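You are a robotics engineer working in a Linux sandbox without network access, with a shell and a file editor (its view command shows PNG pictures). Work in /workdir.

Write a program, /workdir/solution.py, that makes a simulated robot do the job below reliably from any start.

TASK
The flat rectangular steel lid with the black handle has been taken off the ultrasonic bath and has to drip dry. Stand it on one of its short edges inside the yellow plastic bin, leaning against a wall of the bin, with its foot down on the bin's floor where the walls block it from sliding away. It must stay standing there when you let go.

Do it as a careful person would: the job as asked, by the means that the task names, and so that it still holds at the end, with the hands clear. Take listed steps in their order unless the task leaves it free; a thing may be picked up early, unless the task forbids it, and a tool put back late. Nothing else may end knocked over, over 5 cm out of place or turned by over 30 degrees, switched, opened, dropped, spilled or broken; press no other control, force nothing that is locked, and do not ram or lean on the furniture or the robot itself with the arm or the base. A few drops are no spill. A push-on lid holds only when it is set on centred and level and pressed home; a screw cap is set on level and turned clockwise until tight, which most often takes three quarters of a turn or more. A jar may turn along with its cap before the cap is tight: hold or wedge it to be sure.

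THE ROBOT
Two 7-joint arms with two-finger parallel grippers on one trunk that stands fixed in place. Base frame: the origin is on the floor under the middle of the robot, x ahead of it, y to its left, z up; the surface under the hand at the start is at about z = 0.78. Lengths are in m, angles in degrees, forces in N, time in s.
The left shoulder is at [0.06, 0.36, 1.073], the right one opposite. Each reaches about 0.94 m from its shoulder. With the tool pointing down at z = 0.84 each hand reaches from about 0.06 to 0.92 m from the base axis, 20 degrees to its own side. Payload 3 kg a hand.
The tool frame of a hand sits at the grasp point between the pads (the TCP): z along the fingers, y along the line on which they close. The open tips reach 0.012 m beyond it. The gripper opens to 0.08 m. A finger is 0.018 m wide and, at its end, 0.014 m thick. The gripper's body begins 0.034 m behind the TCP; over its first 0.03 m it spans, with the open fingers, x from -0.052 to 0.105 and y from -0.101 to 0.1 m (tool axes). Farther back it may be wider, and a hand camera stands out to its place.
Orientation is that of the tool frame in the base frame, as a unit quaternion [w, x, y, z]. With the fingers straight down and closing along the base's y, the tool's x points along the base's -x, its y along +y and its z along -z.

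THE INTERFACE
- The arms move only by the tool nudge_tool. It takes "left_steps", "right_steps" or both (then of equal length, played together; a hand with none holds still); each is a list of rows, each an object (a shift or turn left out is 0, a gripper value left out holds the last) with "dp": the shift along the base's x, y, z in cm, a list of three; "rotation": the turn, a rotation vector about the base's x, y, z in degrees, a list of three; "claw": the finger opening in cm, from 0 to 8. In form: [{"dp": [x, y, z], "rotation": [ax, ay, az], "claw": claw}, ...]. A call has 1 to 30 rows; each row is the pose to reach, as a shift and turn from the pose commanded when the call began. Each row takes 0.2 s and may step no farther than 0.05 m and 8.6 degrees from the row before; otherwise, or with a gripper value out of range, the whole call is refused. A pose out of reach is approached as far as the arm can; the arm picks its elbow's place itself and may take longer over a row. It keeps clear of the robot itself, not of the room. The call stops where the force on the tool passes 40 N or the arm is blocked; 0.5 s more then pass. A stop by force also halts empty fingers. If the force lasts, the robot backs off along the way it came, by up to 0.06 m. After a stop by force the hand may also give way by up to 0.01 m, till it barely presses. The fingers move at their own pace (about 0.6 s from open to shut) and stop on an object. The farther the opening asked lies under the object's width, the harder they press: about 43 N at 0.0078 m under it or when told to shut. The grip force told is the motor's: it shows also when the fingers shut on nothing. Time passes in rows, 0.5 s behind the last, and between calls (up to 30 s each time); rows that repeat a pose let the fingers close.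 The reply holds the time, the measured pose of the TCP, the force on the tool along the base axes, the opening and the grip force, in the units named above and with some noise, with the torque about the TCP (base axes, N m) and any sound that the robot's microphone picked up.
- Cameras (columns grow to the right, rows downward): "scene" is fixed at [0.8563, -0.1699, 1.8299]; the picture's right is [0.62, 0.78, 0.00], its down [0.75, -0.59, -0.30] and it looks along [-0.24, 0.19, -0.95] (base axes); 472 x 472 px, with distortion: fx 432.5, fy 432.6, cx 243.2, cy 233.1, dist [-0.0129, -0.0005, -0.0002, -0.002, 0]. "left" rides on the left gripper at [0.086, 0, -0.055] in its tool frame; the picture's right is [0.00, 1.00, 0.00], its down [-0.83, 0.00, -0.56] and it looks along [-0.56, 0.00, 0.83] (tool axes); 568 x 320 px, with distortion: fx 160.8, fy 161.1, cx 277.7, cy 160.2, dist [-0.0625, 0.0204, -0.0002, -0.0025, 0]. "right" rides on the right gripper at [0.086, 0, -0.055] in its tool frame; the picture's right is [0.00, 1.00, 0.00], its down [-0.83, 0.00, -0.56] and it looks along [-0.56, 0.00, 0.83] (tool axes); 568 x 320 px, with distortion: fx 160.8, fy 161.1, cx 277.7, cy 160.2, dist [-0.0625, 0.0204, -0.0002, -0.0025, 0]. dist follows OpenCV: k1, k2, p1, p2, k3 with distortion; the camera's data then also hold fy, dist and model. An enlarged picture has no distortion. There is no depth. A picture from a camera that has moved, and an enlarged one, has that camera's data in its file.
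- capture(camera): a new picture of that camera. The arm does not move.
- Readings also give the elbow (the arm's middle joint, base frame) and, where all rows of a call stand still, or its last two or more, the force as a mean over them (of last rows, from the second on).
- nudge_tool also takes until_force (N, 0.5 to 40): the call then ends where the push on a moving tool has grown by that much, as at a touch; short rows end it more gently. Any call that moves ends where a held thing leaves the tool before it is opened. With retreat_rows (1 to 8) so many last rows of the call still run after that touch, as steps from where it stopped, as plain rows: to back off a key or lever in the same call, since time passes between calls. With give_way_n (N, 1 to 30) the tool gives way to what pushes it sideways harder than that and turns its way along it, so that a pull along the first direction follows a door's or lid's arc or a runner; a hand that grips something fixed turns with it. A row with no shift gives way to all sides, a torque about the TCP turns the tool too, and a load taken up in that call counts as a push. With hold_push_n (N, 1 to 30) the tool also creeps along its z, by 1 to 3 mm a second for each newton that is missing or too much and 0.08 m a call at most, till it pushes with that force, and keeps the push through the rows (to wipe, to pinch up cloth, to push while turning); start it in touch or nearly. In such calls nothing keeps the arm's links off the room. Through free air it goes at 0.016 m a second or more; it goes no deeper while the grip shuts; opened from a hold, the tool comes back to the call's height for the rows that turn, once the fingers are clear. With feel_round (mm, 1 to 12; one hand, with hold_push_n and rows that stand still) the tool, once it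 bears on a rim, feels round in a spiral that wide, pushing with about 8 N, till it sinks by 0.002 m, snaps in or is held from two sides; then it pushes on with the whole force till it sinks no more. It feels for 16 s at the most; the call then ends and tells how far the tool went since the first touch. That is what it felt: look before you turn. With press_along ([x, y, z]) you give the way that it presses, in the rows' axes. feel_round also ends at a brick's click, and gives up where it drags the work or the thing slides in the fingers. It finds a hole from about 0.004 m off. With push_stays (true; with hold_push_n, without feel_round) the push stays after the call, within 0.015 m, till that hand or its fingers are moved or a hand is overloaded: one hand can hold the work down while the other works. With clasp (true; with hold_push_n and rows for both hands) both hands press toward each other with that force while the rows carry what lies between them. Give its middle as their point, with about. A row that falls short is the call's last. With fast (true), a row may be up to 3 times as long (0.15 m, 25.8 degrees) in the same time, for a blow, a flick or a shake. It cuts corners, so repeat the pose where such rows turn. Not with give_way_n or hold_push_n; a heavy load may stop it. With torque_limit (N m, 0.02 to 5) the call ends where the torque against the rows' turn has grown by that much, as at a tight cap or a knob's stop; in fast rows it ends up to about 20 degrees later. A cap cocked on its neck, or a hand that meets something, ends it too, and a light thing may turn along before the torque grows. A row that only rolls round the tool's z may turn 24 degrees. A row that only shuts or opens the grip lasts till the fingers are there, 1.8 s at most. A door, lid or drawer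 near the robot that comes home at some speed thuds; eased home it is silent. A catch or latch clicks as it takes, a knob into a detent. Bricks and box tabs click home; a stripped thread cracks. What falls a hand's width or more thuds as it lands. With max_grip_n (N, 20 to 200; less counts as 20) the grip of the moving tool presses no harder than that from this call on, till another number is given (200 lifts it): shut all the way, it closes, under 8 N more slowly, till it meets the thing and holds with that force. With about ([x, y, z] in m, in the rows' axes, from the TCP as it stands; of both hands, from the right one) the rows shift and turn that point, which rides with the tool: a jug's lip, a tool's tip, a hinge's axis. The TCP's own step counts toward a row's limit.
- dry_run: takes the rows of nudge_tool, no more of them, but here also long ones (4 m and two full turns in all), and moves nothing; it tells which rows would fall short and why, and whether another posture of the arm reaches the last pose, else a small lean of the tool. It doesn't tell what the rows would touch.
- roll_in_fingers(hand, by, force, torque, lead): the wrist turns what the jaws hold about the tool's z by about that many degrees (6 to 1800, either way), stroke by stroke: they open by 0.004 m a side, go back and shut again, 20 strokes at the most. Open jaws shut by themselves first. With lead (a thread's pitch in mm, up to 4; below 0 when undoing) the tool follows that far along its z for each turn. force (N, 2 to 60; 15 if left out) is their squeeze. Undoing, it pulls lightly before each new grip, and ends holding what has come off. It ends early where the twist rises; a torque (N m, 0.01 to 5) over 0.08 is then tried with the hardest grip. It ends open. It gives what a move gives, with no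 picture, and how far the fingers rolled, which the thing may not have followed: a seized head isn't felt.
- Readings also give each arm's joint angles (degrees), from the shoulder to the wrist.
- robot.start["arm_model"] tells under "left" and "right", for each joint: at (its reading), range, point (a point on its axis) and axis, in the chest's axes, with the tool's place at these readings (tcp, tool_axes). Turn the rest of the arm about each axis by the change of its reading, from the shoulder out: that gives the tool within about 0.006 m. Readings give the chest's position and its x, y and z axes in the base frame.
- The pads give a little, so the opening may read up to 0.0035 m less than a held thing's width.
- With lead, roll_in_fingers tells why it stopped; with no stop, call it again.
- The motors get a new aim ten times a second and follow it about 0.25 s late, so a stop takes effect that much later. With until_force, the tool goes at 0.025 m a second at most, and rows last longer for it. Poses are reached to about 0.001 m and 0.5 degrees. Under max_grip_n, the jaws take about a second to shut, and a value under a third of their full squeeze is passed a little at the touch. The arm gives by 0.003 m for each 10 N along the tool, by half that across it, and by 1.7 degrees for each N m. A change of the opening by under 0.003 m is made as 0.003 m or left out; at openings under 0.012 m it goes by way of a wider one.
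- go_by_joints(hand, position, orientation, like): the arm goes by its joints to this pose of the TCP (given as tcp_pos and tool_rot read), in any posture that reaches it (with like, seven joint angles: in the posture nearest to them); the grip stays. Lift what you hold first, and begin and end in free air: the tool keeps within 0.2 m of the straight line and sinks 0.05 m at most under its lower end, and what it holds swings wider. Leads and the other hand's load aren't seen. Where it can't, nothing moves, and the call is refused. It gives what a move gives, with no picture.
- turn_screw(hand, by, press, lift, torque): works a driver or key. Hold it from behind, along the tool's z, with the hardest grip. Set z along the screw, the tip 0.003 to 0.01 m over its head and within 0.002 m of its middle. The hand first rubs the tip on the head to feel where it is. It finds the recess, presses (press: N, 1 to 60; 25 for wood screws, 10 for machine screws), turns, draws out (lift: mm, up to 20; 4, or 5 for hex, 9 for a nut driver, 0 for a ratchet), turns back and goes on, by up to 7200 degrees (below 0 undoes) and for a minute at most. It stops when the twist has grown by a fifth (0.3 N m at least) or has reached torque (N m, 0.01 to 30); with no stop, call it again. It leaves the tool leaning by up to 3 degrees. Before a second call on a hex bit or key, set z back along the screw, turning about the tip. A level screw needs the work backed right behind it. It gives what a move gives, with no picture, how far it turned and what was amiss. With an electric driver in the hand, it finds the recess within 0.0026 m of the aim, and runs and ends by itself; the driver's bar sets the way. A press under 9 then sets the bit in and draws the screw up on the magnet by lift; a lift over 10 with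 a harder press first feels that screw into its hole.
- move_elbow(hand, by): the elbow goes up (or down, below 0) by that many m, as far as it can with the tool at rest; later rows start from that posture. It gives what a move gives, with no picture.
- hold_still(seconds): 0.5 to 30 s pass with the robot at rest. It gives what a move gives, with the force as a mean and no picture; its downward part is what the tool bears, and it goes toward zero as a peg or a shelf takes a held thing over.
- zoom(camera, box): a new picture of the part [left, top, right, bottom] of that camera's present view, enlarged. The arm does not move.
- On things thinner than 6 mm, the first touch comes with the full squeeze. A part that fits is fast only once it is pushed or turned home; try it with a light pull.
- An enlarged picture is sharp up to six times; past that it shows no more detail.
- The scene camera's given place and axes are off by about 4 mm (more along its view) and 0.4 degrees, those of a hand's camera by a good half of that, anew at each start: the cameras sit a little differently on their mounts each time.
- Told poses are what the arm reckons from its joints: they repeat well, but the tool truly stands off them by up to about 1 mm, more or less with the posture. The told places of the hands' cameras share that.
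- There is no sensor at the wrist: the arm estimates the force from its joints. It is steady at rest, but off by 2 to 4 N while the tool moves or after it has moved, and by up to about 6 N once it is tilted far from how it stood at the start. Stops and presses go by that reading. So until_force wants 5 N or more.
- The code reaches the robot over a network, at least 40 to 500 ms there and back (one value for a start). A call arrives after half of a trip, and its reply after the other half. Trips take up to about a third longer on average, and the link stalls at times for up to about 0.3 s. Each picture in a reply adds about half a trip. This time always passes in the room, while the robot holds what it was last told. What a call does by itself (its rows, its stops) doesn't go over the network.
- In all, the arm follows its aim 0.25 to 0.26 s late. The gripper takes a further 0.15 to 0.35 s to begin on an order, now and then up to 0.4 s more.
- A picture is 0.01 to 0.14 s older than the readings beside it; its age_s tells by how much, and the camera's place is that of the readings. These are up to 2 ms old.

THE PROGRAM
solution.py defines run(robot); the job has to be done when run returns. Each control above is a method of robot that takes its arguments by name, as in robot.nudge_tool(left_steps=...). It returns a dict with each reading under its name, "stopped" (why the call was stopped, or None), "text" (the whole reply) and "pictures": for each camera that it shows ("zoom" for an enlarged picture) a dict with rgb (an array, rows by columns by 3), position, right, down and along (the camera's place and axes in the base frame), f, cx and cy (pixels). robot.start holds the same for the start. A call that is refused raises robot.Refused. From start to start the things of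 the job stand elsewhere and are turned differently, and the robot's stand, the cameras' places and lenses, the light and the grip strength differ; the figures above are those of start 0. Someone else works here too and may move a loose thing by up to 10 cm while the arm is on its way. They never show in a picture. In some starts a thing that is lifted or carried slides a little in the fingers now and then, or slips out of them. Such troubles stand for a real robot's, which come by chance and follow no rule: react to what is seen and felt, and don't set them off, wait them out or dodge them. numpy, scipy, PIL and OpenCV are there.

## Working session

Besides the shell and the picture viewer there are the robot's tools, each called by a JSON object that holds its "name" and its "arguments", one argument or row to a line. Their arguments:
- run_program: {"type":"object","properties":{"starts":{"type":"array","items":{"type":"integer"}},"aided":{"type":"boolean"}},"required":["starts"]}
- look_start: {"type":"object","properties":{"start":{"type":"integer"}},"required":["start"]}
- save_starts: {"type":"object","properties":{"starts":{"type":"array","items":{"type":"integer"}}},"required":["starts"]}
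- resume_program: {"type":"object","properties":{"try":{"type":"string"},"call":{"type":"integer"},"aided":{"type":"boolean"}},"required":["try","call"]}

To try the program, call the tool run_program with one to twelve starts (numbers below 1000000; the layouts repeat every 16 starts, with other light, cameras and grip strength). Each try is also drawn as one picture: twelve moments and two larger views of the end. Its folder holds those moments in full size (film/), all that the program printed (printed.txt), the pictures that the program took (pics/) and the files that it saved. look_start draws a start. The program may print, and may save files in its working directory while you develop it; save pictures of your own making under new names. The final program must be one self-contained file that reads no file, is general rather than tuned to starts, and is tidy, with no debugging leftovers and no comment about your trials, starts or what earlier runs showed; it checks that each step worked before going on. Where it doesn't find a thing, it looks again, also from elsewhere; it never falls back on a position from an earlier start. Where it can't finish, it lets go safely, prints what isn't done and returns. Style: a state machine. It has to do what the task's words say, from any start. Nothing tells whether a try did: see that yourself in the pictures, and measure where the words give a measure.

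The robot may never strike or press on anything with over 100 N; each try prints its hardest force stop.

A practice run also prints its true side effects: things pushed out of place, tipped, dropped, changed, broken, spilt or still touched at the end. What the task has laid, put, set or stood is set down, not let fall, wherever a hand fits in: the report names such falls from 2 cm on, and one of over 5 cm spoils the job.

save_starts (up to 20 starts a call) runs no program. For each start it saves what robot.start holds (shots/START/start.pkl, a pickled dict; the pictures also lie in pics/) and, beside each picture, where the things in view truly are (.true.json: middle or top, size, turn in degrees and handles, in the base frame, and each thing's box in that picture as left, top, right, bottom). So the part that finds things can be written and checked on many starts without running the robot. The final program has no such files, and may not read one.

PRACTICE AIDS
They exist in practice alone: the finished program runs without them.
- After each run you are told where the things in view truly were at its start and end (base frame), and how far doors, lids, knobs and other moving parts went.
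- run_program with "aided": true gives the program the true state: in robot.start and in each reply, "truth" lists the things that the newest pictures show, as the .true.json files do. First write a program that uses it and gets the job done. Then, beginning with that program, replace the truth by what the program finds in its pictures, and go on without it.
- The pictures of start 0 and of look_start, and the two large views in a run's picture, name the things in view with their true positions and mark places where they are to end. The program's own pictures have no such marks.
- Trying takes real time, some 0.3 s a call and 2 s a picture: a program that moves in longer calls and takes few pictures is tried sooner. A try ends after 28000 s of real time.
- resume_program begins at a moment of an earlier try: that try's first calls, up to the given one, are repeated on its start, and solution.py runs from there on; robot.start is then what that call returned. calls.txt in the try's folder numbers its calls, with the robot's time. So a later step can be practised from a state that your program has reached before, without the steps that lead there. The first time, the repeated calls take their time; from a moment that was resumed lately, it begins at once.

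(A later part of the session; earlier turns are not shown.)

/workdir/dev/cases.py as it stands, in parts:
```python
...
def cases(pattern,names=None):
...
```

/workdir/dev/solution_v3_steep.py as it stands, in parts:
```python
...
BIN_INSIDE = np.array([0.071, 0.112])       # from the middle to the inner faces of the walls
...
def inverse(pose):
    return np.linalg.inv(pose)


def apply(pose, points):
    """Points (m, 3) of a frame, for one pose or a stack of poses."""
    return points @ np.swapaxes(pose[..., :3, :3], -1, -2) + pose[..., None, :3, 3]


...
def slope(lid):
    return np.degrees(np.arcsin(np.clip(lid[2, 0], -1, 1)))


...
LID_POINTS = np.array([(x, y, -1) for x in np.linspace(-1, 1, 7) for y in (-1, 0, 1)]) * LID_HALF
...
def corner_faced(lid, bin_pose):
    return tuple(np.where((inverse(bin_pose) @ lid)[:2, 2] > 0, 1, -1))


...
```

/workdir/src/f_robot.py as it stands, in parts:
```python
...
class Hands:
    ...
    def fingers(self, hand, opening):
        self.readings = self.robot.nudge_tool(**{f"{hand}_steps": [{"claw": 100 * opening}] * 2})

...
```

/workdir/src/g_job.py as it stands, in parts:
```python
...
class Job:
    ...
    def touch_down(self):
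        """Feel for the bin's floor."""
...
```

View /tmp/m.png

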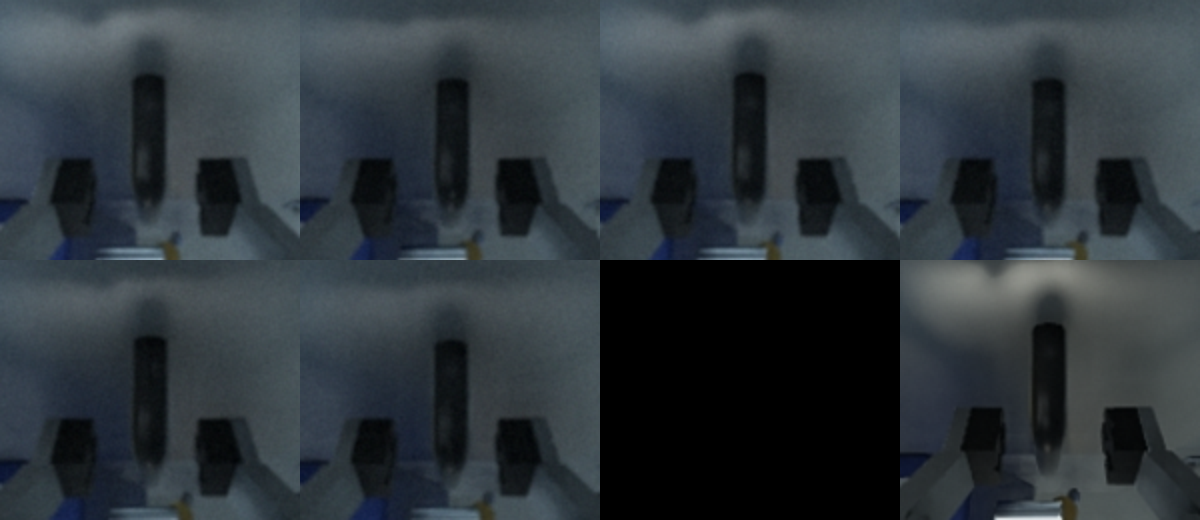

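{"name": "run_program", "arguments": {
  "starts": [2072,2073,2074,2075,2076,2077,2078,2079,2080,2081,2082,2083]
}}

```text
start 2072: the program ran to its end; ended at 106 s after 70 calls; force stops 0; side effects: none; picture: runs/042_start2072/film.png
truly, at the start (base frame, m): bath lid middle [0.723, 0.248, 0.796], turned -68.0 degrees; parts bin middle [0.825, -0.113, 0.842], turned -10.0 degrees; valve spring middle [0.722, -0.286, 0.805], turned -90.0 degrees; valve spring middle [0.722, -0.328, 0.805], turned -50.0 degrees; valve spring middle [0.722, -0.37, 0.805], turned -10.0 degrees; engine valve middle [0.78, -0.286, 0.835], turned -90.0 degrees; engine valve middle [0.78, -0.328, 0.835], turned -90.0 degrees; valve spring middle [0.722, -0.412, 0.805], turned 30.0 degrees; engine valve middle [0.78, -0.37, 0.835], turned -90.0 degrees; long steel tray middle [0.75, -0.386, 0.791], turned -90.0 degrees; engine valve middle [0.78, -0.412, 0.835], turned -90.0 degrees
truly, at the end (base frame, m): bath lid middle [0.816, -0.158, 0.915], turned 125.0 degrees; parts bin middle [0.825, -0.118, 0.842], turned -10.0 degrees; valve spring middle [0.722, -0.286, 0.805], turned -90.0 degrees; valve spring middle [0.722, -0.328, 0.805], turned -50.0 degrees; valve spring middle [0.722, -0.37, 0.805], turned -10.0 degrees; valve spring middle [0.722, -0.412, 0.805], turned 30.0 degrees
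truly, parts that move: tester probe slides from 0 (shut) to 110 (open) mm: 0 at the start, 0 to 0 on the way, 0 at the end; air valve lever turns from 0 (shut) to 90 (open) degrees: 0 at the start, 0 to 0 on the way, 0 at the end; rinse water lever turns from 0 (shut) to 80 (open) degrees: 0 at the start, 0 to 0 on the way, 0 at the end; blow-off hood turns from 0 (shut) to 105 (open) degrees: -0 at the start, -0 to -0 on the way, -0 at the end; air pressure selector turns from -45 (shut) to 45 (open) degrees: 45 at the start, 45 to 45 on the way, 45 at the end; measure button slides from 0 (shut) to 4 (open) mm: -0 at the start, -0 to -0 on the way, -0 at the end; blow-off stop button slides from 0 (shut) to 4 (open) mm: -0 at the start, -0 to -0 on the way, -0 at the end
Done: the lid leans in the bin, 12 degrees from upright.

start 2073: the program ran to its end; ended at 130 s after 70 calls; force stops 0; side effects: none; picture: runs/042_start2073/film.png
truly, at the start (base frame, m): bath lid middle [0.677, 0.088, 0.796], turned -4.0 degrees; parts bin middle [0.755, -0.162, 0.842], turned 170.0 degrees; valve spring middle [0.672, -0.349, 0.805], turned -90.0 degrees
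truly, at the end (base frame, m): bath lid middle [0.758, -0.115, 0.915], turned -142.0 degrees; parts bin middle [0.756, -0.155, 0.842], turned 173.0 degrees; valve spring middle [0.672, -0.349, 0.805], turned -90.0 degrees; valve spring middle [0.672, -0.391, 0.805], turned -50.0 degrees; valve spring middle [0.672, -0.433, 0.805], turned -10.0 degrees; engine valve middle [0.73, -0.349, 0.835], turned -90.0 degrees; engine valve middle [0.73, -0.391, 0.835], turned -90.0 degrees; valve spring middle [0.672, -0.475, 0.805], turned 30.0 degrees; engine valve middle [0.73, -0.433, 0.835], turned -90.0 degrees
truly, parts that move: air pressure selector turns from -45 (shut) to 45 (open) degrees: 45 at the start, 45 to 45 on the way, 45 at the end; air valve lever turns from 0 (shut) to 90 (open) degrees: 0 at the start, 0 to 0 on the way, 0 at the end; tester probe slides from 0 (shut) to 110 (open) mm: 0 at the start, 0 to 0 on the way, 0 at the end; measure button slides from 0 (shut) to 4 (open) mm: -0 at the start, -0 to -0 on the way, -0 at the end; blow-off hood turns from 0 (shut) to 105 (open) degrees: -0 at the start, -0 to -0 on the way, -0 at the end; blow-off start button slides from 0 (shut) to 4 (open) mm: -0 at the start, -0 to -0 on the way, -0 at the end
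Done: the lid leans in the bin, 12 degrees from upright.

start 2074: the program ran to its end; ended at 105 s after 70 calls; force stops 0; side effects: none; picture: runs/042_start2074/film.png
truly, at the start (base frame, m): bath lid middle [0.881, 0.151, 0.796], turned -53.0 degrees; parts bin middle [0.775, -0.167, 0.842], turned 175.0 degrees; valve spring middle [0.772, -0.391, 0.805], turned -90.0 degrees
truly, at the end (base frame, m): bath lid middle [0.777, -0.118, 0.915], turned -138.0 degrees; parts bin middle [0.777, -0.158, 0.842], turned 177.0 degrees
truly, parts that move: measure button slides from 0 (shut) to 4 (open) mm: -0 at the start, -0 to -0 on the way, -0 at the end; air valve lever turns from 0 (shut) to 90 (open) degrees: 0 at the start, 0 to 0 on the way, 0 at the end; tester probe slides from 0 (shut) to 110 (open) mm: 0 at the start, 0 to 0 on the way, 0 at the end; air pressure selector turns from -45 (shut) to 45 (open) degrees: 45 at the start, 45 to 45 on the way, 45 at the end; blow-off hood turns from 0 (shut) to 105 (open) degrees: -0 at the start, -0 to -0 on the way, -0 at the end; blow-off stop button slides from 0 (shut) to 4 (open) mm: -0 at the start, -0 to -0 on the way, -0 at the end
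Done: the lid leans in the bin, 12 degrees from upright.

start 2075: the program ran to its end; ended at 119 s after 85 calls; force stops 0; side effects: none; picture: runs/042_start2075/film.png
truly, at the start (base frame, m): bath lid middle [0.803, 0.274, 0.796], turned -60.0 degrees; parts bin middle [0.924, -0.033, 0.842], turned -132.0 degrees; valve spring middle [0.772, -0.279, 0.805], turned -90.0 degrees; engine valve middle [0.83, -0.279, 0.835], turned -90.0 degrees; valve spring middle [0.772, -0.321, 0.805], turned -50.0 degrees; engine valve middle [0.83, -0.321, 0.835], turned -90.0 degrees
truly, at the end (base frame, m): bath lid middle [0.882, -0.002, 0.915], turned -86.0 degrees; parts bin middle [0.914, -0.026, 0.842], turned -131.0 degrees
truly, parts that move: measure button slides from 0 (shut) to 4 (open) mm: -0 at the start, -0 to -0 on the way, -0 at the end; tester probe slides from 0 (shut) to 110 (open) mm: 0 at the start, 0 to 0 on the way, 0 at the end; air valve lever turns from 0 (shut) to 90 (open) degrees: 0 at the start, 0 to 0 on the way, 0 at the end; rinse water lever turns from 0 (shut) to 80 (open) degrees: 0 at the start, 0 to 0 on the way, 0 at the end; blow-off hood turns from 0 (shut) to 105 (open) degrees: -0 at the start, -0 to -0 on the way, -0 at the end; air pressure selector turns from -45 (shut) to 45 (open) degrees: 45 at the start, 45 to 45 on the way, 45 at the end
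Setback in grasp: the lid is no longer where it lay
Done: the lid leans in the bin, 11 degrees from upright.

start 2076: the program ran to its end; ended at 104 s after 70 calls; force stops 0; side effects: none; picture: runs/042_start2076/film.png
truly, at the start (base frame, m): bath lid middle [0.739, 0.288, 0.796], turned 3.0 degrees; parts bin middle [0.759, 0.036, 0.842], turned 128.0 degrees
truly, at the end (base frame, m): bath lid middle [0.799, 0.064, 0.915], turned 81.0 degrees; parts bin middle [0.765, 0.042, 0.842], turned 126.0 degrees; valve spring middle [0.722, -0.306, 0.805], turned -90.0 degrees; valve spring middle [0.722, -0.348, 0.805], turned -50.0 degrees; valve spring middle [0.722, -0.39, 0.805], turned -10.0 degrees; valve spring middle [0.722, -0.432, 0.805], turned 30.0 degrees
truly, parts that move: tester probe slides from 0 (shut) to 110 (open) mm: 0 at the start, 0 to 0 on the way, 0 at the end; rinse water lever turns from 0 (shut) to 80 (open) degrees: 0 at the start, 0 to 0 on the way, 0 at the end; air valve lever turns from 0 (shut) to 90 (open) degrees: 0 at the start, 0 to 0 on the way, 0 at the end; measure button slides from 0 (shut) to 4 (open) mm: -0 at the start, -0 to -0 on the way, -0 at the end; air pressure selector turns from -45 (shut) to 45 (open) degrees: 45 at the start, 45 to 45 on the way, 45 at the end
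Done: the lid leans in the bin, 12 degrees from upright.

start 2077: the program ran to its end; ended at 126 s after 81 calls; force stops 0; side effects: none; picture: runs/042_start2077/film.png
truly, at the start (base frame, m): bath lid middle [0.791, 0.061, 0.796], turned -4.0 degrees; parts bin middle [0.833, -0.168, 0.842], turned 76.0 degrees
truly, at the end (base frame, m): bath lid middle [0.838, -0.174, 0.882], turned 69.0 degrees; parts bin middle [0.845, -0.152, 0.842], turned 69.0 degrees; valve spring middle [0.744, -0.38, 0.805], turned -90.0 degrees
truly, parts that move: air pressure selector turns from -45 (shut) to 45 (open) degrees: 45 at the start, 45 to 45 on the way, 45 at the end; air valve lever turns from 0 (shut) to 90 (open) degrees: 0 at the start, 0 to 0 on the way, 0 at the end; tester probe slides from 0 (shut) to 110 (open) mm: 0 at the start, 0 to 0 on the way, 0 at the end; measure button slides from 0 (shut) to 4 (open) mm: -0 at the start, -0 to -0 on the way, -0 at the end; blow-off hood turns from 0 (shut) to 105 (open) degrees: -0 at the start, -0 to -0 on the way, -0 at the end; blow-off stop button slides from 0 (shut) to 4 (open) mm: -0 at the start, -0 to -0 on the way, -0 at the end; blow-off start button slides from 0 (shut) to 4 (open) mm: -0 at the start, -0 to -0 on the way, -0 at the end
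Done: the lid leans in the bin, 48 degrees from upright.

start 2078: the program ran to its end; ended at 134 s after 85 calls; force stops 0; side effects: none; picture: runs/042_start2078/film.png
truly, at the start (base frame, m): bath lid middle [0.724, 0.26, 0.796], turned -125.0 degrees; parts bin middle [0.812, -0.071, 0.842], turned 143.0 degrees; valve spring middle [0.722, -0.309, 0.805], turned -90.0 degrees
truly, at the end (base frame, m): bath lid middle [0.845, -0.033, 0.916], turned -85.0 degrees; parts bin middle [0.817, -0.064, 0.842], turned 141.0 degrees; valve spring middle [0.722, -0.309, 0.805], turned -90.0 degrees; valve spring middle [0.722, -0.351, 0.805], turned -50.0 degrees; valve spring middle [0.722, -0.393, 0.805], turned -10.0 degrees; valve spring middle [0.722, -0.435, 0.805], turned 30.0 degrees
truly, parts that move: tester probe slides from 0 (shut) to 110 (open) mm: 0 at the start, 0 to 0 on the way, 0 at the end; air valve lever turns from 0 (shut) to 90 (open) degrees: 0 at the start, 0 to 0 on the way, 0 at the end; measure button slides from 0 (shut) to 4 (open) mm: -0 at the start, -0 to -0 on the way, -0 at the end; blow-off hood turns from 0 (shut) to 105 (open) degrees: -0 at the start, -0 to -0 on the way, -0 at the end; air pressure selector turns from -45 (shut) to 45 (open) degrees: 45 at the start, 45 to 45 on the way, 45 at the end; blow-off stop button slides from 0 (shut) to 4 (open) mm: -0 at the start, -0 to -0 on the way, -0 at the end
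Setback in grasp: the lid is no longer where it lay
Done: the lid leans in the bin, 11 degrees from upright.

start 2079: the program ran to its end; ended at 112 s after 70 calls; force stops 0; side effects: none; picture: runs/042_start2079/film.png
truly, at the start (base frame, m): bath lid middle [0.801, 0.275, 0.796], turned 31.0 degrees; parts bin middle [0.881, -0.017, 0.842], turned -81.0 degrees; valve spring middle [0.772, -0.229, 0.805], turned -90.0 degrees; engine valve middle [0.83, -0.229, 0.835], turned -90.0 degrees; valve spring middle [0.772, -0.271, 0.805], turned -50.0 degrees; engine valve middle [0.83, -0.271, 0.835], turned -90.0 degrees; valve spring middle [0.772, -0.313, 0.805], turned -10.0 degrees; engine valve middle [0.83, -0.313, 0.835], turned -90.0 degrees; valve spring middle [0.772, -0.355, 0.805], turned 30.0 degrees; long steel tray middle [0.8, -0.329, 0.791], turned -90.0 degrees; engine valve middle [0.83, -0.355, 0.835], turned -90.0 degrees
truly, at the end (base frame, m): bath lid middle [0.927, -0.009, 0.915], turned -35.0 degrees; parts bin middle [0.889, -0.019, 0.842], turned -80.0 degrees
truly, parts that move: measure button slides from 0 (shut) to 4 (open) mm: -0 at the start, -0 to -0 on the way, -0 at the end; tester probe slides from 0 (shut) to 110 (open) mm: 0 at the start, 0 to 0 on the way, 0 at the end; air valve lever turns from 0 (shut) to 90 (open) degrees: 0 at the start, 0 to 0 on the way, 0 at the end; blow-off hood turns from 0 (shut) to 105 (open) degrees: -0 at the start, -0 to -0 on the way, -0 at the end; air pressure selector turns from -45 (shut) to 45 (open) degrees: 45 at the start, 45 to 45 on the way, 45 at the end
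Done: the lid leans in the bin, 12 degrees from upright.

start 2080: the program ran to its end; ended at 301 s after 158 calls; force stops 0; side effects: none; picture: runs/042_start2080/film.png
truly, at the start (base frame, m): bath lid middle [0.763, 0.251, 0.796], turned -154.0 degrees; parts bin middle [0.744, -0.153, 0.842], turned 51.0 degrees; lab beaker middle [0.78, 0.47, 0.827], turned -90.0 degrees; tester probe middle [1.027, 0.28, 1.089], slid to 0.0 (shut 0.0, open 0.11)
truly, at the end (base frame, m): bath lid middle [0.776, -0.195, 0.915], turned -171.0 degrees; parts bin middle [0.744, -0.169, 0.842], turned 54.0 degrees; valve spring middle [0.722, -0.35, 0.805], turned -90.0 degrees; valve spring middle [0.722, -0.392, 0.805], turned -50.0 degrees; valve spring middle [0.722, -0.434, 0.805], turned -10.0 degrees
truly, parts that move: tester probe slides from 0 (shut) to 110 (open) mm: 0 at the start, 0 to 0 on the way, 0 at the end; measure button slides from 0 (shut) to 4 (open) mm: -0 at the start, -0 to -0 on the way, -0 at the end; air valve lever turns from 0 (shut) to 90 (open) degrees: 0 at the start, 0 to 0 on the way, 0 at the end; rinse water lever turns from 0 (shut) to 80 (open) degrees: 0 at the start, 0 to 0 on the way, 0 at the end; air pressure selector turns from -45 (shut) to 45 (open) degrees: 45 at the start, 45 to 45 on the way, 45 at the end; blow-off hood turns from 0 (shut) to 105 (open) degrees: -0 at the start, -0 to -0 on the way, -0 at the end; blow-off stop button slides from 0 (shut) to 4 (open) mm: -0 at the start, -0 to -0 on the way, -0 at the end
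Setback in carry: the right hand did not arrive: stopped in row 5 (right hand): the held thing left the tool; the commanded pose is now the measured one
Setback in lift: the left hand did not arrive: stopped in row 9 (left hand): the held thing left the tool; the commanded pose is now the measured one
Setback in lift: the left hand did not arrive: stopped in row 6 (left hand): the held thing left the tool; the commanded pose is now the measured one
Done: the lid leans in the bin, 11 degrees from upright.

start 2081: the program ran to its end; ended at 108 s after 70 calls; force stops 0; side effects: none; picture: runs/042_start2081/film.png
truly, at the start (base frame, m): bath lid middle [0.829, 0.206, 0.796], turned 113.0 degrees; parts bin middle [0.854, -0.134, 0.842], turned 45.0 degrees; tester probe middle [1.027, 0.33, 1.089], slid to 0.0 (shut 0.0, open 0.11); lab beaker middle [0.78, 0.52, 0.827], turned -90.0 degrees
truly, at the end (base frame, m): bath lid middle [0.819, -0.104, 0.916], turned 92.0 degrees; parts bin middle [0.85, -0.132, 0.842], turned 46.0 degrees; valve spring middle [0.722, -0.416, 0.805], turned -90.0 degrees
truly, parts that move: tester probe slides from 0 (shut) to 110 (open) mm: 0 at the start, 0 to 0 on the way, 0 at the end; measure button slides from 0 (shut) to 4 (open) mm: -0 at the start, -0 to -0 on the way, -0 at the end; air valve lever turns from 0 (shut) to 90 (open) degrees: 0 at the start, 0 to 0 on the way, 0 at the end; air pressure selector turns from -45 (shut) to 45 (open) degrees: 45 at the start, 45 to 45 on the way, 45 at the end; blow-off hood turns from 0 (shut) to 105 (open) degrees: -0 at the start, -0 to -0 on the way, -0 at the end; blow-off stop button slides from 0 (shut) to 4 (open) mm: -0 at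 the start, -0 to -0 on the way, -0 at the end; blow-off start button slides from 0 (shut) to 4 (open) mm: -0 at the start, -0 to -0 on the way, -0 at the end
Done: the lid leans in the bin, 11 degrees from upright.

start 2082: the program ran to its end; ended at 147 s after 93 calls; force stops 0; side effects: none; picture: runs/042_start2082/film.png
truly, at the start (base frame, m): bath lid middle [0.895, 0.192, 0.796], turned -6.0 degrees; parts bin middle [0.854, -0.095, 0.842], turned 76.0 degrees
truly, at the end (base frame, m): bath lid middle [0.902, -0.106, 0.916], turned -57.0 degrees; parts bin middle [0.861, -0.099, 0.842], turned 77.0 degrees; valve spring middle [0.67, -0.33, 0.805], turned -90.0 degrees; valve spring middle [0.67, -0.372, 0.805], turned -50.0 degrees; valve spring middle [0.67, -0.414, 0.805], turned -10.0 degrees; engine valve middle [0.728, -0.33, 0.835], turned -90.0 degrees; engine valve middle [0.728, -0.372, 0.835], turned -90.0 degrees; valve spring middle [0.67, -0.456, 0.805], turned 30.0 degrees; engine valve middle [0.728, -0.414, 0.835], turned -90.0 degrees
truly, parts that move: measure button slides from 0 (shut) to 4 (open) mm: -0 at the start, -0 to -0 on the way, -0 at the end; air valve lever turns from 0 (shut) to 90 (open) degrees: 0 at the start, 0 to 0 on the way, 0 at the end; tester probe slides from 0 (shut) to 110 (open) mm: 0 at the start, 0 to 0 on the way, 0 at the end; air pressure selector turns from -45 (shut) to 45 (open) degrees: 45 at the start, 45 to 45 on the way, 45 at the end; blow-off hood turns from 0 (shut) to 105 (open) degrees: -0 at the start, -0 to -0 on the way, -0 at the end; blow-off stop button slides from 0 (shut) to 4 (open) mm: -0 at the start, -0 to -0 on the way, -0 at the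 end; blow-off start button slides from 0 (shut) to 4 (open) mm: -0 at the start, -0 to -0 on the way, -0 at the end
Setback in lift: the left hand did not arrive: stopped in row 8 (left hand): the held thing left the tool; the commanded pose is now the measured one
Done: the lid leans in the bin, 11 degrees from upright.

start 2083: the program ran to its end; ended at 105 s after 70 calls; force stops 0; side effects: none; picture: runs/042_start2083/film.png
truly, at the start (base frame, m): bath lid middle [0.741, 0.333, 0.796], turned -6.0 degrees; parts bin middle [0.82, -0.016, 0.842], turned 140.0 degrees; valve spring middle [0.722, -0.22, 0.805], turned -90.0 degrees; valve spring middle [0.722, -0.262, 0.805], turned -50.0 degrees; lab beaker middle [0.78, 0.57, 0.827], turned -90.0 degrees; engine valve middle [0.78, -0.22, 0.835], turned -90.0 degrees
truly, at the end (base frame, m): bath lid middle [0.847, 0.019, 0.916], turned -87.0 degrees; parts bin middle [0.818, -0.011, 0.842], turned 139.0 degrees; valve spring middle [0.722, -0.262, 0.805], turned -50.0 degrees; valve spring middle [0.722, -0.304, 0.805], turned -10.0 degrees; valve spring middle [0.722, -0.22, 0.805], turned -90.0 degrees; valve spring middle [0.722, -0.346, 0.805], turned 30.0 degrees
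truly, parts that move: measure button slides from 0 (shut) to 4 (open) mm: -0 at the start, -0 to -0 on the way, -0 at the end; tester probe slides from 0 (shut) to 110 (open) mm: 0 at the start, 0 to 0 on the way, 0 at the end; air valve lever turns from 0 (shut) to 90 (open) degrees: 0 at the start, 0 to 0 on the way, 0 at the end; air pressure selector turns from -45 (shut) to 45 (open) degrees: 45 at the start, 45 to 45 on the way, 45 at the end; blow-off hood turns from 0 (shut) to 105 (open) degrees: -0 at the start, -0 to -0 on the way, -0 at the end; blow-off stop button slides from 0 (shut) to 4 (open) mm: -0 at the start, -0 to -0 on the way, -0 at the end
Done: the lid leans in the bin, 11 degrees from upright.
```

```bash
cd /workdir && for r in 042_start2077 041_start2071; do ls runs/$r/pics | grep png | sed -n 22,46p | tr '\n' ' '; echo; cut -c1-40 runs/$r/calls.txt | sed -n 49,72p | sed 's/nudge_tool/n/' | tr '\n' ';'; echo; done
```

```text
043_scene.png 044_left.png 045_right.png 049_zoom.png 050_left.png 051_right.png 053_zoom.png 054_left.png 055_right.png 058_zoom.png 059_zoom.png 060_right.png 064_zoom.png 065_zoom.png 066_right.png 080_zoom.png 081_zoom.png 082_zoom.png 083_scene.png 084_left.png 085_right.png 086_zoom.png 087_zoom.png 088_zoom.png 089_zoom.png 
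49 84.4 s zoom;50 84.9 s zoom;51 85.3 s capture;52 89.4 s n;53 92.4 s n;54 92.7 s zoom;55 93.1 s zoom;56 93.6 s capture;57 96.9 s go_by_joints;58 98.5 s n;59 100.1 s n;60 101.7 s n;61 103.2 s n;62 104.8 s n;63 106.9 s n;64 108.3 s n;65 111.5 s go_by_joints;66 114.2 s hold_still;67 114.5 s zoom;68 115.0 s zoom;69 115.4 s zoom;70 116.3 s capture;71 116.7 s capture;72 117.2 s capture;
044_scene.png 045_left.png 046_right.png 050_zoom.png 051_zoom.png 052_right.png 054_zoom.png 055_zoom.png 056_right.png 059_zoom.png 060_zoom.png 061_right.png 065_zoom.png 066_zoom.png 067_right.png 081_zoom.png 082_zoom.png 083_zoom.png 084_scene.png 085_left.png 086_right.png 087_zoom.png 088_zoom.png 089_zoom.png 091_zoom.png 
49 81.2 s n;50 81.4 s zoom;51 81.8 s zoom;52 82.2 s capture;53 86.0 s n;54 89.6 s n;55 89.8 s zoom;56 90.2 s zoom;57 90.5 s capture;58 93.9 s go_by_joints;59 95.4 s n;60 97.0 s n;61 98.3 s n;62 99.7 s n;63 101.2 s n;64 103.2 s n;65 104.5 s n;66 107.2 s go_by_joints;67 110.0 s hold_still;68 110.2 s zoom;69 110.5 s zoom;70 110.9 s zoom;71 111.7 s capture;72 112.0 s capture;
```

```bash
cd /workdir && python3 -c "
from PIL import Image
W=Image.new('RGB',(1500,640))
for k,(r,names) in enumerate((('042_start2077',['064_zoom','065_zoom','066_right','080_zoom']),('041_start2071',['065_zoom','066_zoom','067_right','081_zoom']))):
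  for i,n in enumerate(names):
    a=Image.open(f'runs/{r}/pics/{n}.png').convert('RGB'); a.thumbnail((425,318)); W.paste(a,([0,322,750,1180][i],k*320))
W.save('/tmp/m.png')
"; cat > dev/t_release.py <<'EOF'
# stance at touch-down in logged runs: foot corners in the bin's frame, and what came of it
import sys; sys.path.insert(0,'/workdir/dev')
from cases import *
import re
runs={}
for c in cases('0[23][0-9]*',['fit_held_lid','fit_bin','fit_lid']): runs.setdefault(c['run'],[]).append({k:c[k] for k in('name','n','pose','args')})
for r,C in runs.items():
    t=open(f'/workdir/runs/{r}/out.txt').read(); m=re.search(r'STATE touch_down.*?#(\d+) fit_held_lid',t,re.S)
    if not m or r<'027': continue
    n=int(m[1]); lid=[c for c in C if c['n']==n and c['name']=='fit_held_lid'][0]; B=[c for c in C if c['n']==n and c['name']=='fit_bin'][0]['pose']
    P=inverse(B)@lid['pose']; s=np.array(corner_faced(lid['pose'],B)); F=apply(P,LID_POINTS[[0,2]]*[1,1,-1]); g=BIN_INSIDE-(F[:,:2]*s).max(axis=0)
    sk=np.degrees(np.arctan2(abs(P[0,1]),abs(P[1,1])))
    print(r,s,f'gaps {1000*g[0]:.0f} {1000*g[1]:.0f} skew {sk:.0f} sl {slope(P):.0f} roll {np.degrees(np.arcsin(P[2,1])):.1f} pinch {lid["args"][1][1,3]:.2f}',re.findall(r'(\d+) degrees from',t),t.count('STATE release'))
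EOF
python3 dev/t_release.py | cut -c5-
```

```text
start68 [-1  1] gaps -0 1 skew 46 sl 77 roll 1.0 pinch -0.00 ['13'] 1
start71 [ 1 -1] gaps 5 0 skew 45 sl 79 roll 0.7 pinch 0.00 ['12'] 1
start72 [1 1] gaps 5 1 skew 44 sl 79 roll -0.2 pinch -0.00 ['15'] 1
start73 [-1 -1] gaps 3 1 skew 46 sl 79 roll -0.1 pinch -0.00 ['13'] 1
start74 [-1 -1] gaps 2 1 skew 46 sl 79 roll -0.3 pinch 0.00 ['11'] 1
start75 [-1 -1] gaps -0 2 skew 45 sl 79 roll -0.1 pinch -0.07 ['12'] 1
start77 [ 1 -1] gaps 3 1 skew 45 sl 79 roll -0.2 pinch 0.00 ['13'] 1
start79 [1 1] gaps 9 -2 skew 46 sl 79 roll -0.8 pinch 0.07 ['9'] 1
start72 [ 1 -1] gaps -3 5 skew 46 sl 78 roll -0.6 pinch 0.00 ['12'] 1
start76 [ 1 -1] gaps 7 -3 skew 45 sl 78 roll 0.8 pinch -0.07 ['12'] 1
start78 [-1 -1] gaps -0 1 skew 45 sl 79 roll 0.4 pinch 0.00 ['11'] 1
start80 [1 1] gaps -0 -1 skew 46 sl 78 roll -0.4 pinch -0.00 ['11'] 1
start81 [1 1] gaps 3 0 skew 46 sl 79 roll -0.4 pinch -0.00 ['11'] 1
start82 [-1 -1] gaps 3 -1 skew 46 sl 78 roll -0.2 pinch 0.07 ['12'] 1
start83 [ 1 -1] gaps 5 -1 skew 47 sl 79 roll 0.2 pinch -0.07 ['12'] 1
start85 [ 1 -1] gaps 12 -5 skew 45 sl 79 roll 1.5 pinch -0.07 ['13'] 1
start86 [ 1 -1] gaps 5 19 skew 25 sl 70 roll 0.2 pinch -0.00 ['12'] 2
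start89 [-1 -1] gaps 3 19 skew 25 sl 70 roll 0.2 pinch -0.00 ['10'] 2
start92 [ 1 -1] gaps 7 19 skew 24 sl 70 roll 0.3 pinch -0.00 ['13'] 2
start94 [-1 -1] gaps 5 19 skew 25 sl 70 roll -0.2 pinch 0.00 ['48'] 1
start101 [ 1 -1] gaps 9 -5 skew 44 sl 78 roll -1.0 pinch -0.07 ['14'] 1
start102 [ 1 -1] gaps -1 2 skew 45 sl 78 roll -0.1 pinch -0.00 ['11'] 1
start103 [ 1 -1] gaps 4 -1 skew 46 sl 79 roll 0.3 pinch -0.00 ['11'] 1
start104 [ 1 -1] gaps 2 0 skew 46 sl 79 roll 0.3 pinch 0.00 ['11'] 1
start106 [-1 -1] gaps -1 2 skew 46 sl 79 roll -0.3 pinch -0.00 ['11'] 1
start107 [-1 -1] gaps -2 5 skew 46 sl 77 roll -1.8 pinch -0.07 ['15'] 1
start108 [ 1 -1] gaps 0 2 skew 46 sl 78 roll -0.1 pinch 0.00 ['11'] 1
start109 [ 1 -1] gaps 1 1 skew 46 sl 79 roll 0.5 pinch -0.00 ['11'] 1
start111 [1 1] gaps -1 1 skew 44 sl 77 roll 0.5 pinch 0.07 ['13'] 1
start97 [1 1] gaps -0 -2 skew 46 sl 78 roll -0.6 pinch 0.00 ['12'] 1
start98 [-1 -1] gaps 5 1 skew 47 sl 79 roll -0.9 pinch 0.06 ['12'] 1
start99 [ 1 -1] gaps 4 -0 skew 46 sl 79 roll -0.1 pinch -0.06 ['12'] 1
start112 [1 1] gaps 1 1 skew 46 sl 79 roll 0.1 pinch 0.00 ['11'] 1
start116 [-1  1] gaps -3 -1 skew 45 sl 78 roll -0.1 pinch 0.00 ['12'] 1
start117 [ 1 -1] gaps 7 -4 skew 46 sl 79 roll 1.4 pinch -0.07 ['11'] 1
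start118 [ 1 -1] gaps 1 1 skew 45 sl 79 roll 0.2 pinch -0.00 ['11'] 1
start120 [ 1 -1] gaps 7 3 skew 45 sl 78 roll 1.0 pinch 0.06 ['12'] 1
start123 [-1 -1] gaps 5 3 skew 47 sl 79 roll -0.7 pinch -0.07 ['11'] 1
start126 [-1 -1] gaps -1 2 skew 47 sl 79 roll 0.3 pinch 0.00 ['11'] 1
start127 [1 1] gaps 0 -0 skew 45 sl 77 roll 0.2 pinch 0.07 ['13'] 1
start2003 [ 1 -1] gaps 4 -0 skew 46 sl 79 roll -0.0 pinch -0.07 ['12'] 1
start76 [ 1 -1] gaps 6 2 skew 45 sl 79 roll 0.5 pinch -0.00 ['12'] 1
start2003 [ 1 -1] gaps 3 0 skew 46 sl 79 roll -0.1 pinch -0.06 ['11'] 1
start2040 [ 1 -1] gaps 3 1 skew 45 sl 79 roll -0.7 pinch 0.00 ['11'] 1
start2041 [-1 -1] gaps 1 4 skew 45 sl 79 roll -0.0 pinch -0.00 ['13'] 1
```

View /tmp/m.png

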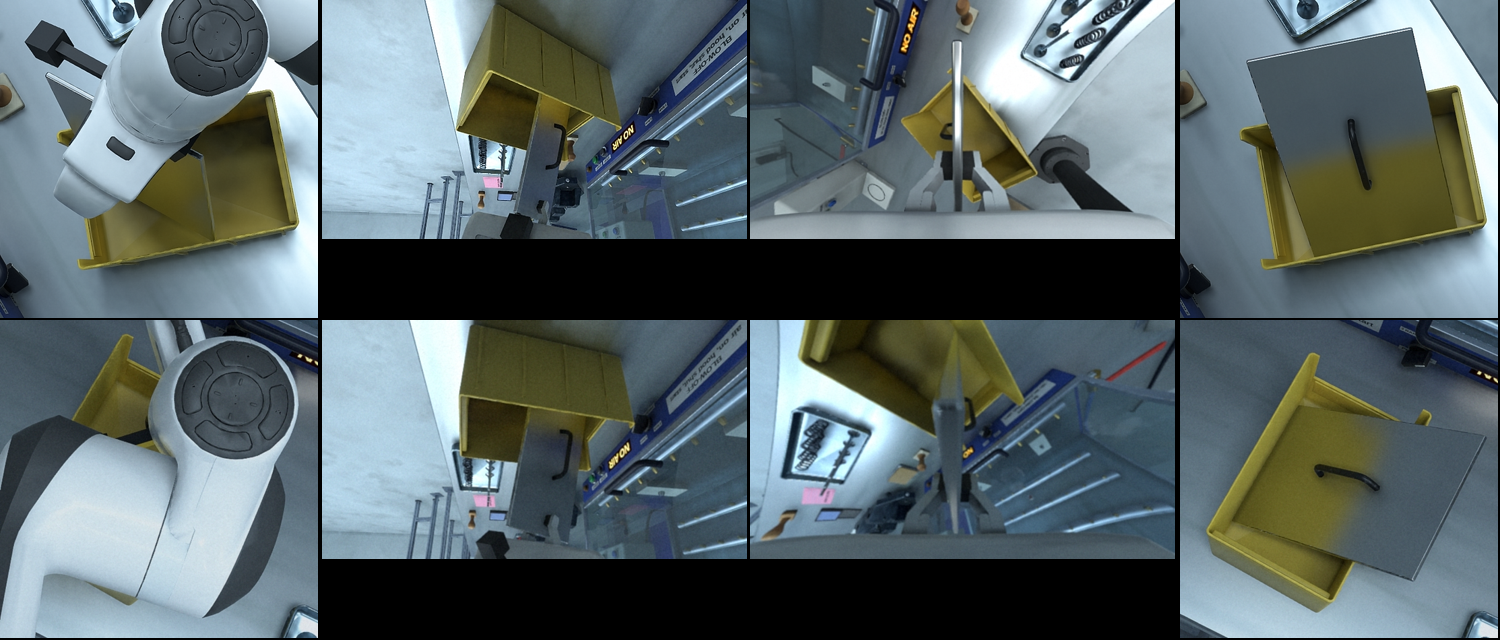

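```bash
cd /workdir && cat > dev/step_release.py <<'EOF'
import numpy as np
def run(robot):
    out=open('out.txt','w',buffering=1)
    def look(tag,r):
        T={}
        for cam in ('scene','left'):
            t=robot.capture(camera=cam)['truth']
            for o in (t['things'] if isinstance(t,dict) else t): T[o['name']]=o
        print(tag,r['right_tcp_pos'],r['right_tool_rot'],r['right_force'],r['right_ft_torque'],r['right_width'],*[(n,T[n]['centre'],T[n]['yaw']) for n in ('bath lid','parts bin') if n in T],file=out)
    look('start',robot.start)
    for o in (1.0,1.4,1.9,2.8,5.5):
        look(o,robot.nudge_tool(right_steps=[{'claw':o}]*2))
EOF
cp dev/step_release.py solution.py
```

```text
(no output)
```

{"name": "resume_program", "arguments": {
  "try": "042_start2077",
  "call": 57,
  "aided": true
}}

```text
start 2077: the program ran to its end; ended at 111 s after 17 calls; force stops 0; side effects: sonic lid is still touched; picture: runs/043_start2077/film.png
truly, at the start (base frame, m): bath lid middle [0.791, 0.061, 0.796], turned -4.0 degrees; parts bin middle [0.833, -0.168, 0.842], turned 76.0 degrees
truly, at the end (base frame, m): bath lid middle [0.865, -0.171, 0.912], turned 32.0 degrees; parts bin middle [0.846, -0.153, 0.842], turned 70.0 degrees; engine valve middle [0.802, -0.38, 0.835], turned -90.0 degrees; valve spring middle [0.744, -0.38, 0.805], turned -90.0 degrees; felt dauber middle [0.98, -0.37, 0.813], turned -90.0 degrees; air pressure selector middle [1.077, -0.171, 0.814], turned to 45.0 degrees (shut -45.0, open 45.0); engine valve middle [0.802, -0.422, 0.835], turned -90.0 degrees; valve spring middle [0.744, -0.422, 0.805], turned -50.0 degrees; engine valve middle [0.802, -0.464, 0.835], turned -90.0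 degrees; blow-off hood middle [1.187, -0.23, 1.064], turned to -0.0 degrees (shut 0.0, open 105.0); valve spring middle [0.744, -0.464, 0.805], turned -10.0 degrees; blow-off stop button middle [1.082, -0.378, 0.808], slid to -0.0 (shut 0.0, open 0.004); engine valve middle [0.802, -0.506, 0.835], turned -90.0 degrees; long steel tray middle [0.772, -0.48, 0.791], turned -90.0 degrees; blow-off start button middle [1.082, -0.43, 0.808], slid to -0.0 (shut 0.0, open 0.004); valve spring middle [0.744, -0.506, 0.805], turned 30.0 degrees
truly, parts that move: air pressure selector turns from -45 (shut) to 45 (open) degrees: 45 at the start, 45 to 45 on the way, 45 at the end; air valve lever turns from 0 (shut) to 90 (open) degrees: 0 at the start, 0 to 0 on the way, 0 at the end; tester probe slides from 0 (shut) to 110 (open) mm: 0 at the start, 0 to 0 on the way, 0 at the end; blow-off hood turns from 0 (shut) to 105 (open) degrees: -0 at the start, -0 to -0 on the way, -0 at the end; blow-off stop button slides from 0 (shut) to 4 (open) mm: -0 at the start, -0 to -0 on the way, -0 at the end; blow-off start button slides from 0 (shut) to 4 (open) mm: -0 at the start, -0 to -0 on the way, -0 at the end
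```

```bash
cd /workdir && cp dev/solution_v5.py solution.py && cat runs/043_start2077/out.txt
```

```text
start [0.8509, -0.2004, 1.0204] [-0.022, 0.827, -0.526, 0.198] [-0.5, -0.2, -0.4] [-0.09, 0.28, 0.05] 0.006 ('bath lid', [0.88, -0.172, 0.918], 36.0) ('parts bin', [0.846, -0.153, 0.842], 70.0)
1.0 [0.8512, -0.2004, 1.0195] [-0.022, 0.827, -0.526, 0.198] [-0.1, 0.4, 0.1] [-0.09, 0.12, 0.05] 0.0099 ('bath lid', [0.876, -0.167, 0.915], 29.0) ('parts bin', [0.846, -0.153, 0.842], 70.0)
1.4 [0.8512, -0.2003, 1.0196] [-0.022, 0.827, -0.526, 0.198] [-0.1, 0.4, 0.2] [-0.08, 0.13, 0.05] 0.0138 ('bath lid', [0.875, -0.168, 0.915], 29.0) ('parts bin', [0.846, -0.153, 0.842], 70.0)
1.9 [0.8512, -0.2003, 1.0196] [-0.022, 0.827, -0.526, 0.198] [-0.1, 0.4, 0.2] [-0.07, 0.13, 0.05] 0.0187 ('bath lid', [0.874, -0.169, 0.915], 29.0) ('parts bin', [0.846, -0.153, 0.842], 70.0)
2.8 [0.8512, -0.2003, 1.0196] [-0.022, 0.827, -0.526, 0.198] [-0.1, 0.3, 0.2] [-0.07, 0.13, 0.05] 0.0278 ('bath lid', [0.871, -0.17, 0.914], 29.0) ('parts bin', [0.846, -0.153, 0.842], 70.0)
5.5 [0.8511, -0.2003, 1.0196] [-0.022, 0.827, -0.526, 0.198] [-0.1, 0.3, 0.2] [-0.07, 0.13, 0.05] 0.0549 ('bath lid', [0.865, -0.171, 0.912], 32.0) ('parts bin', [0.846, -0.153, 0.842], 70.0)
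```

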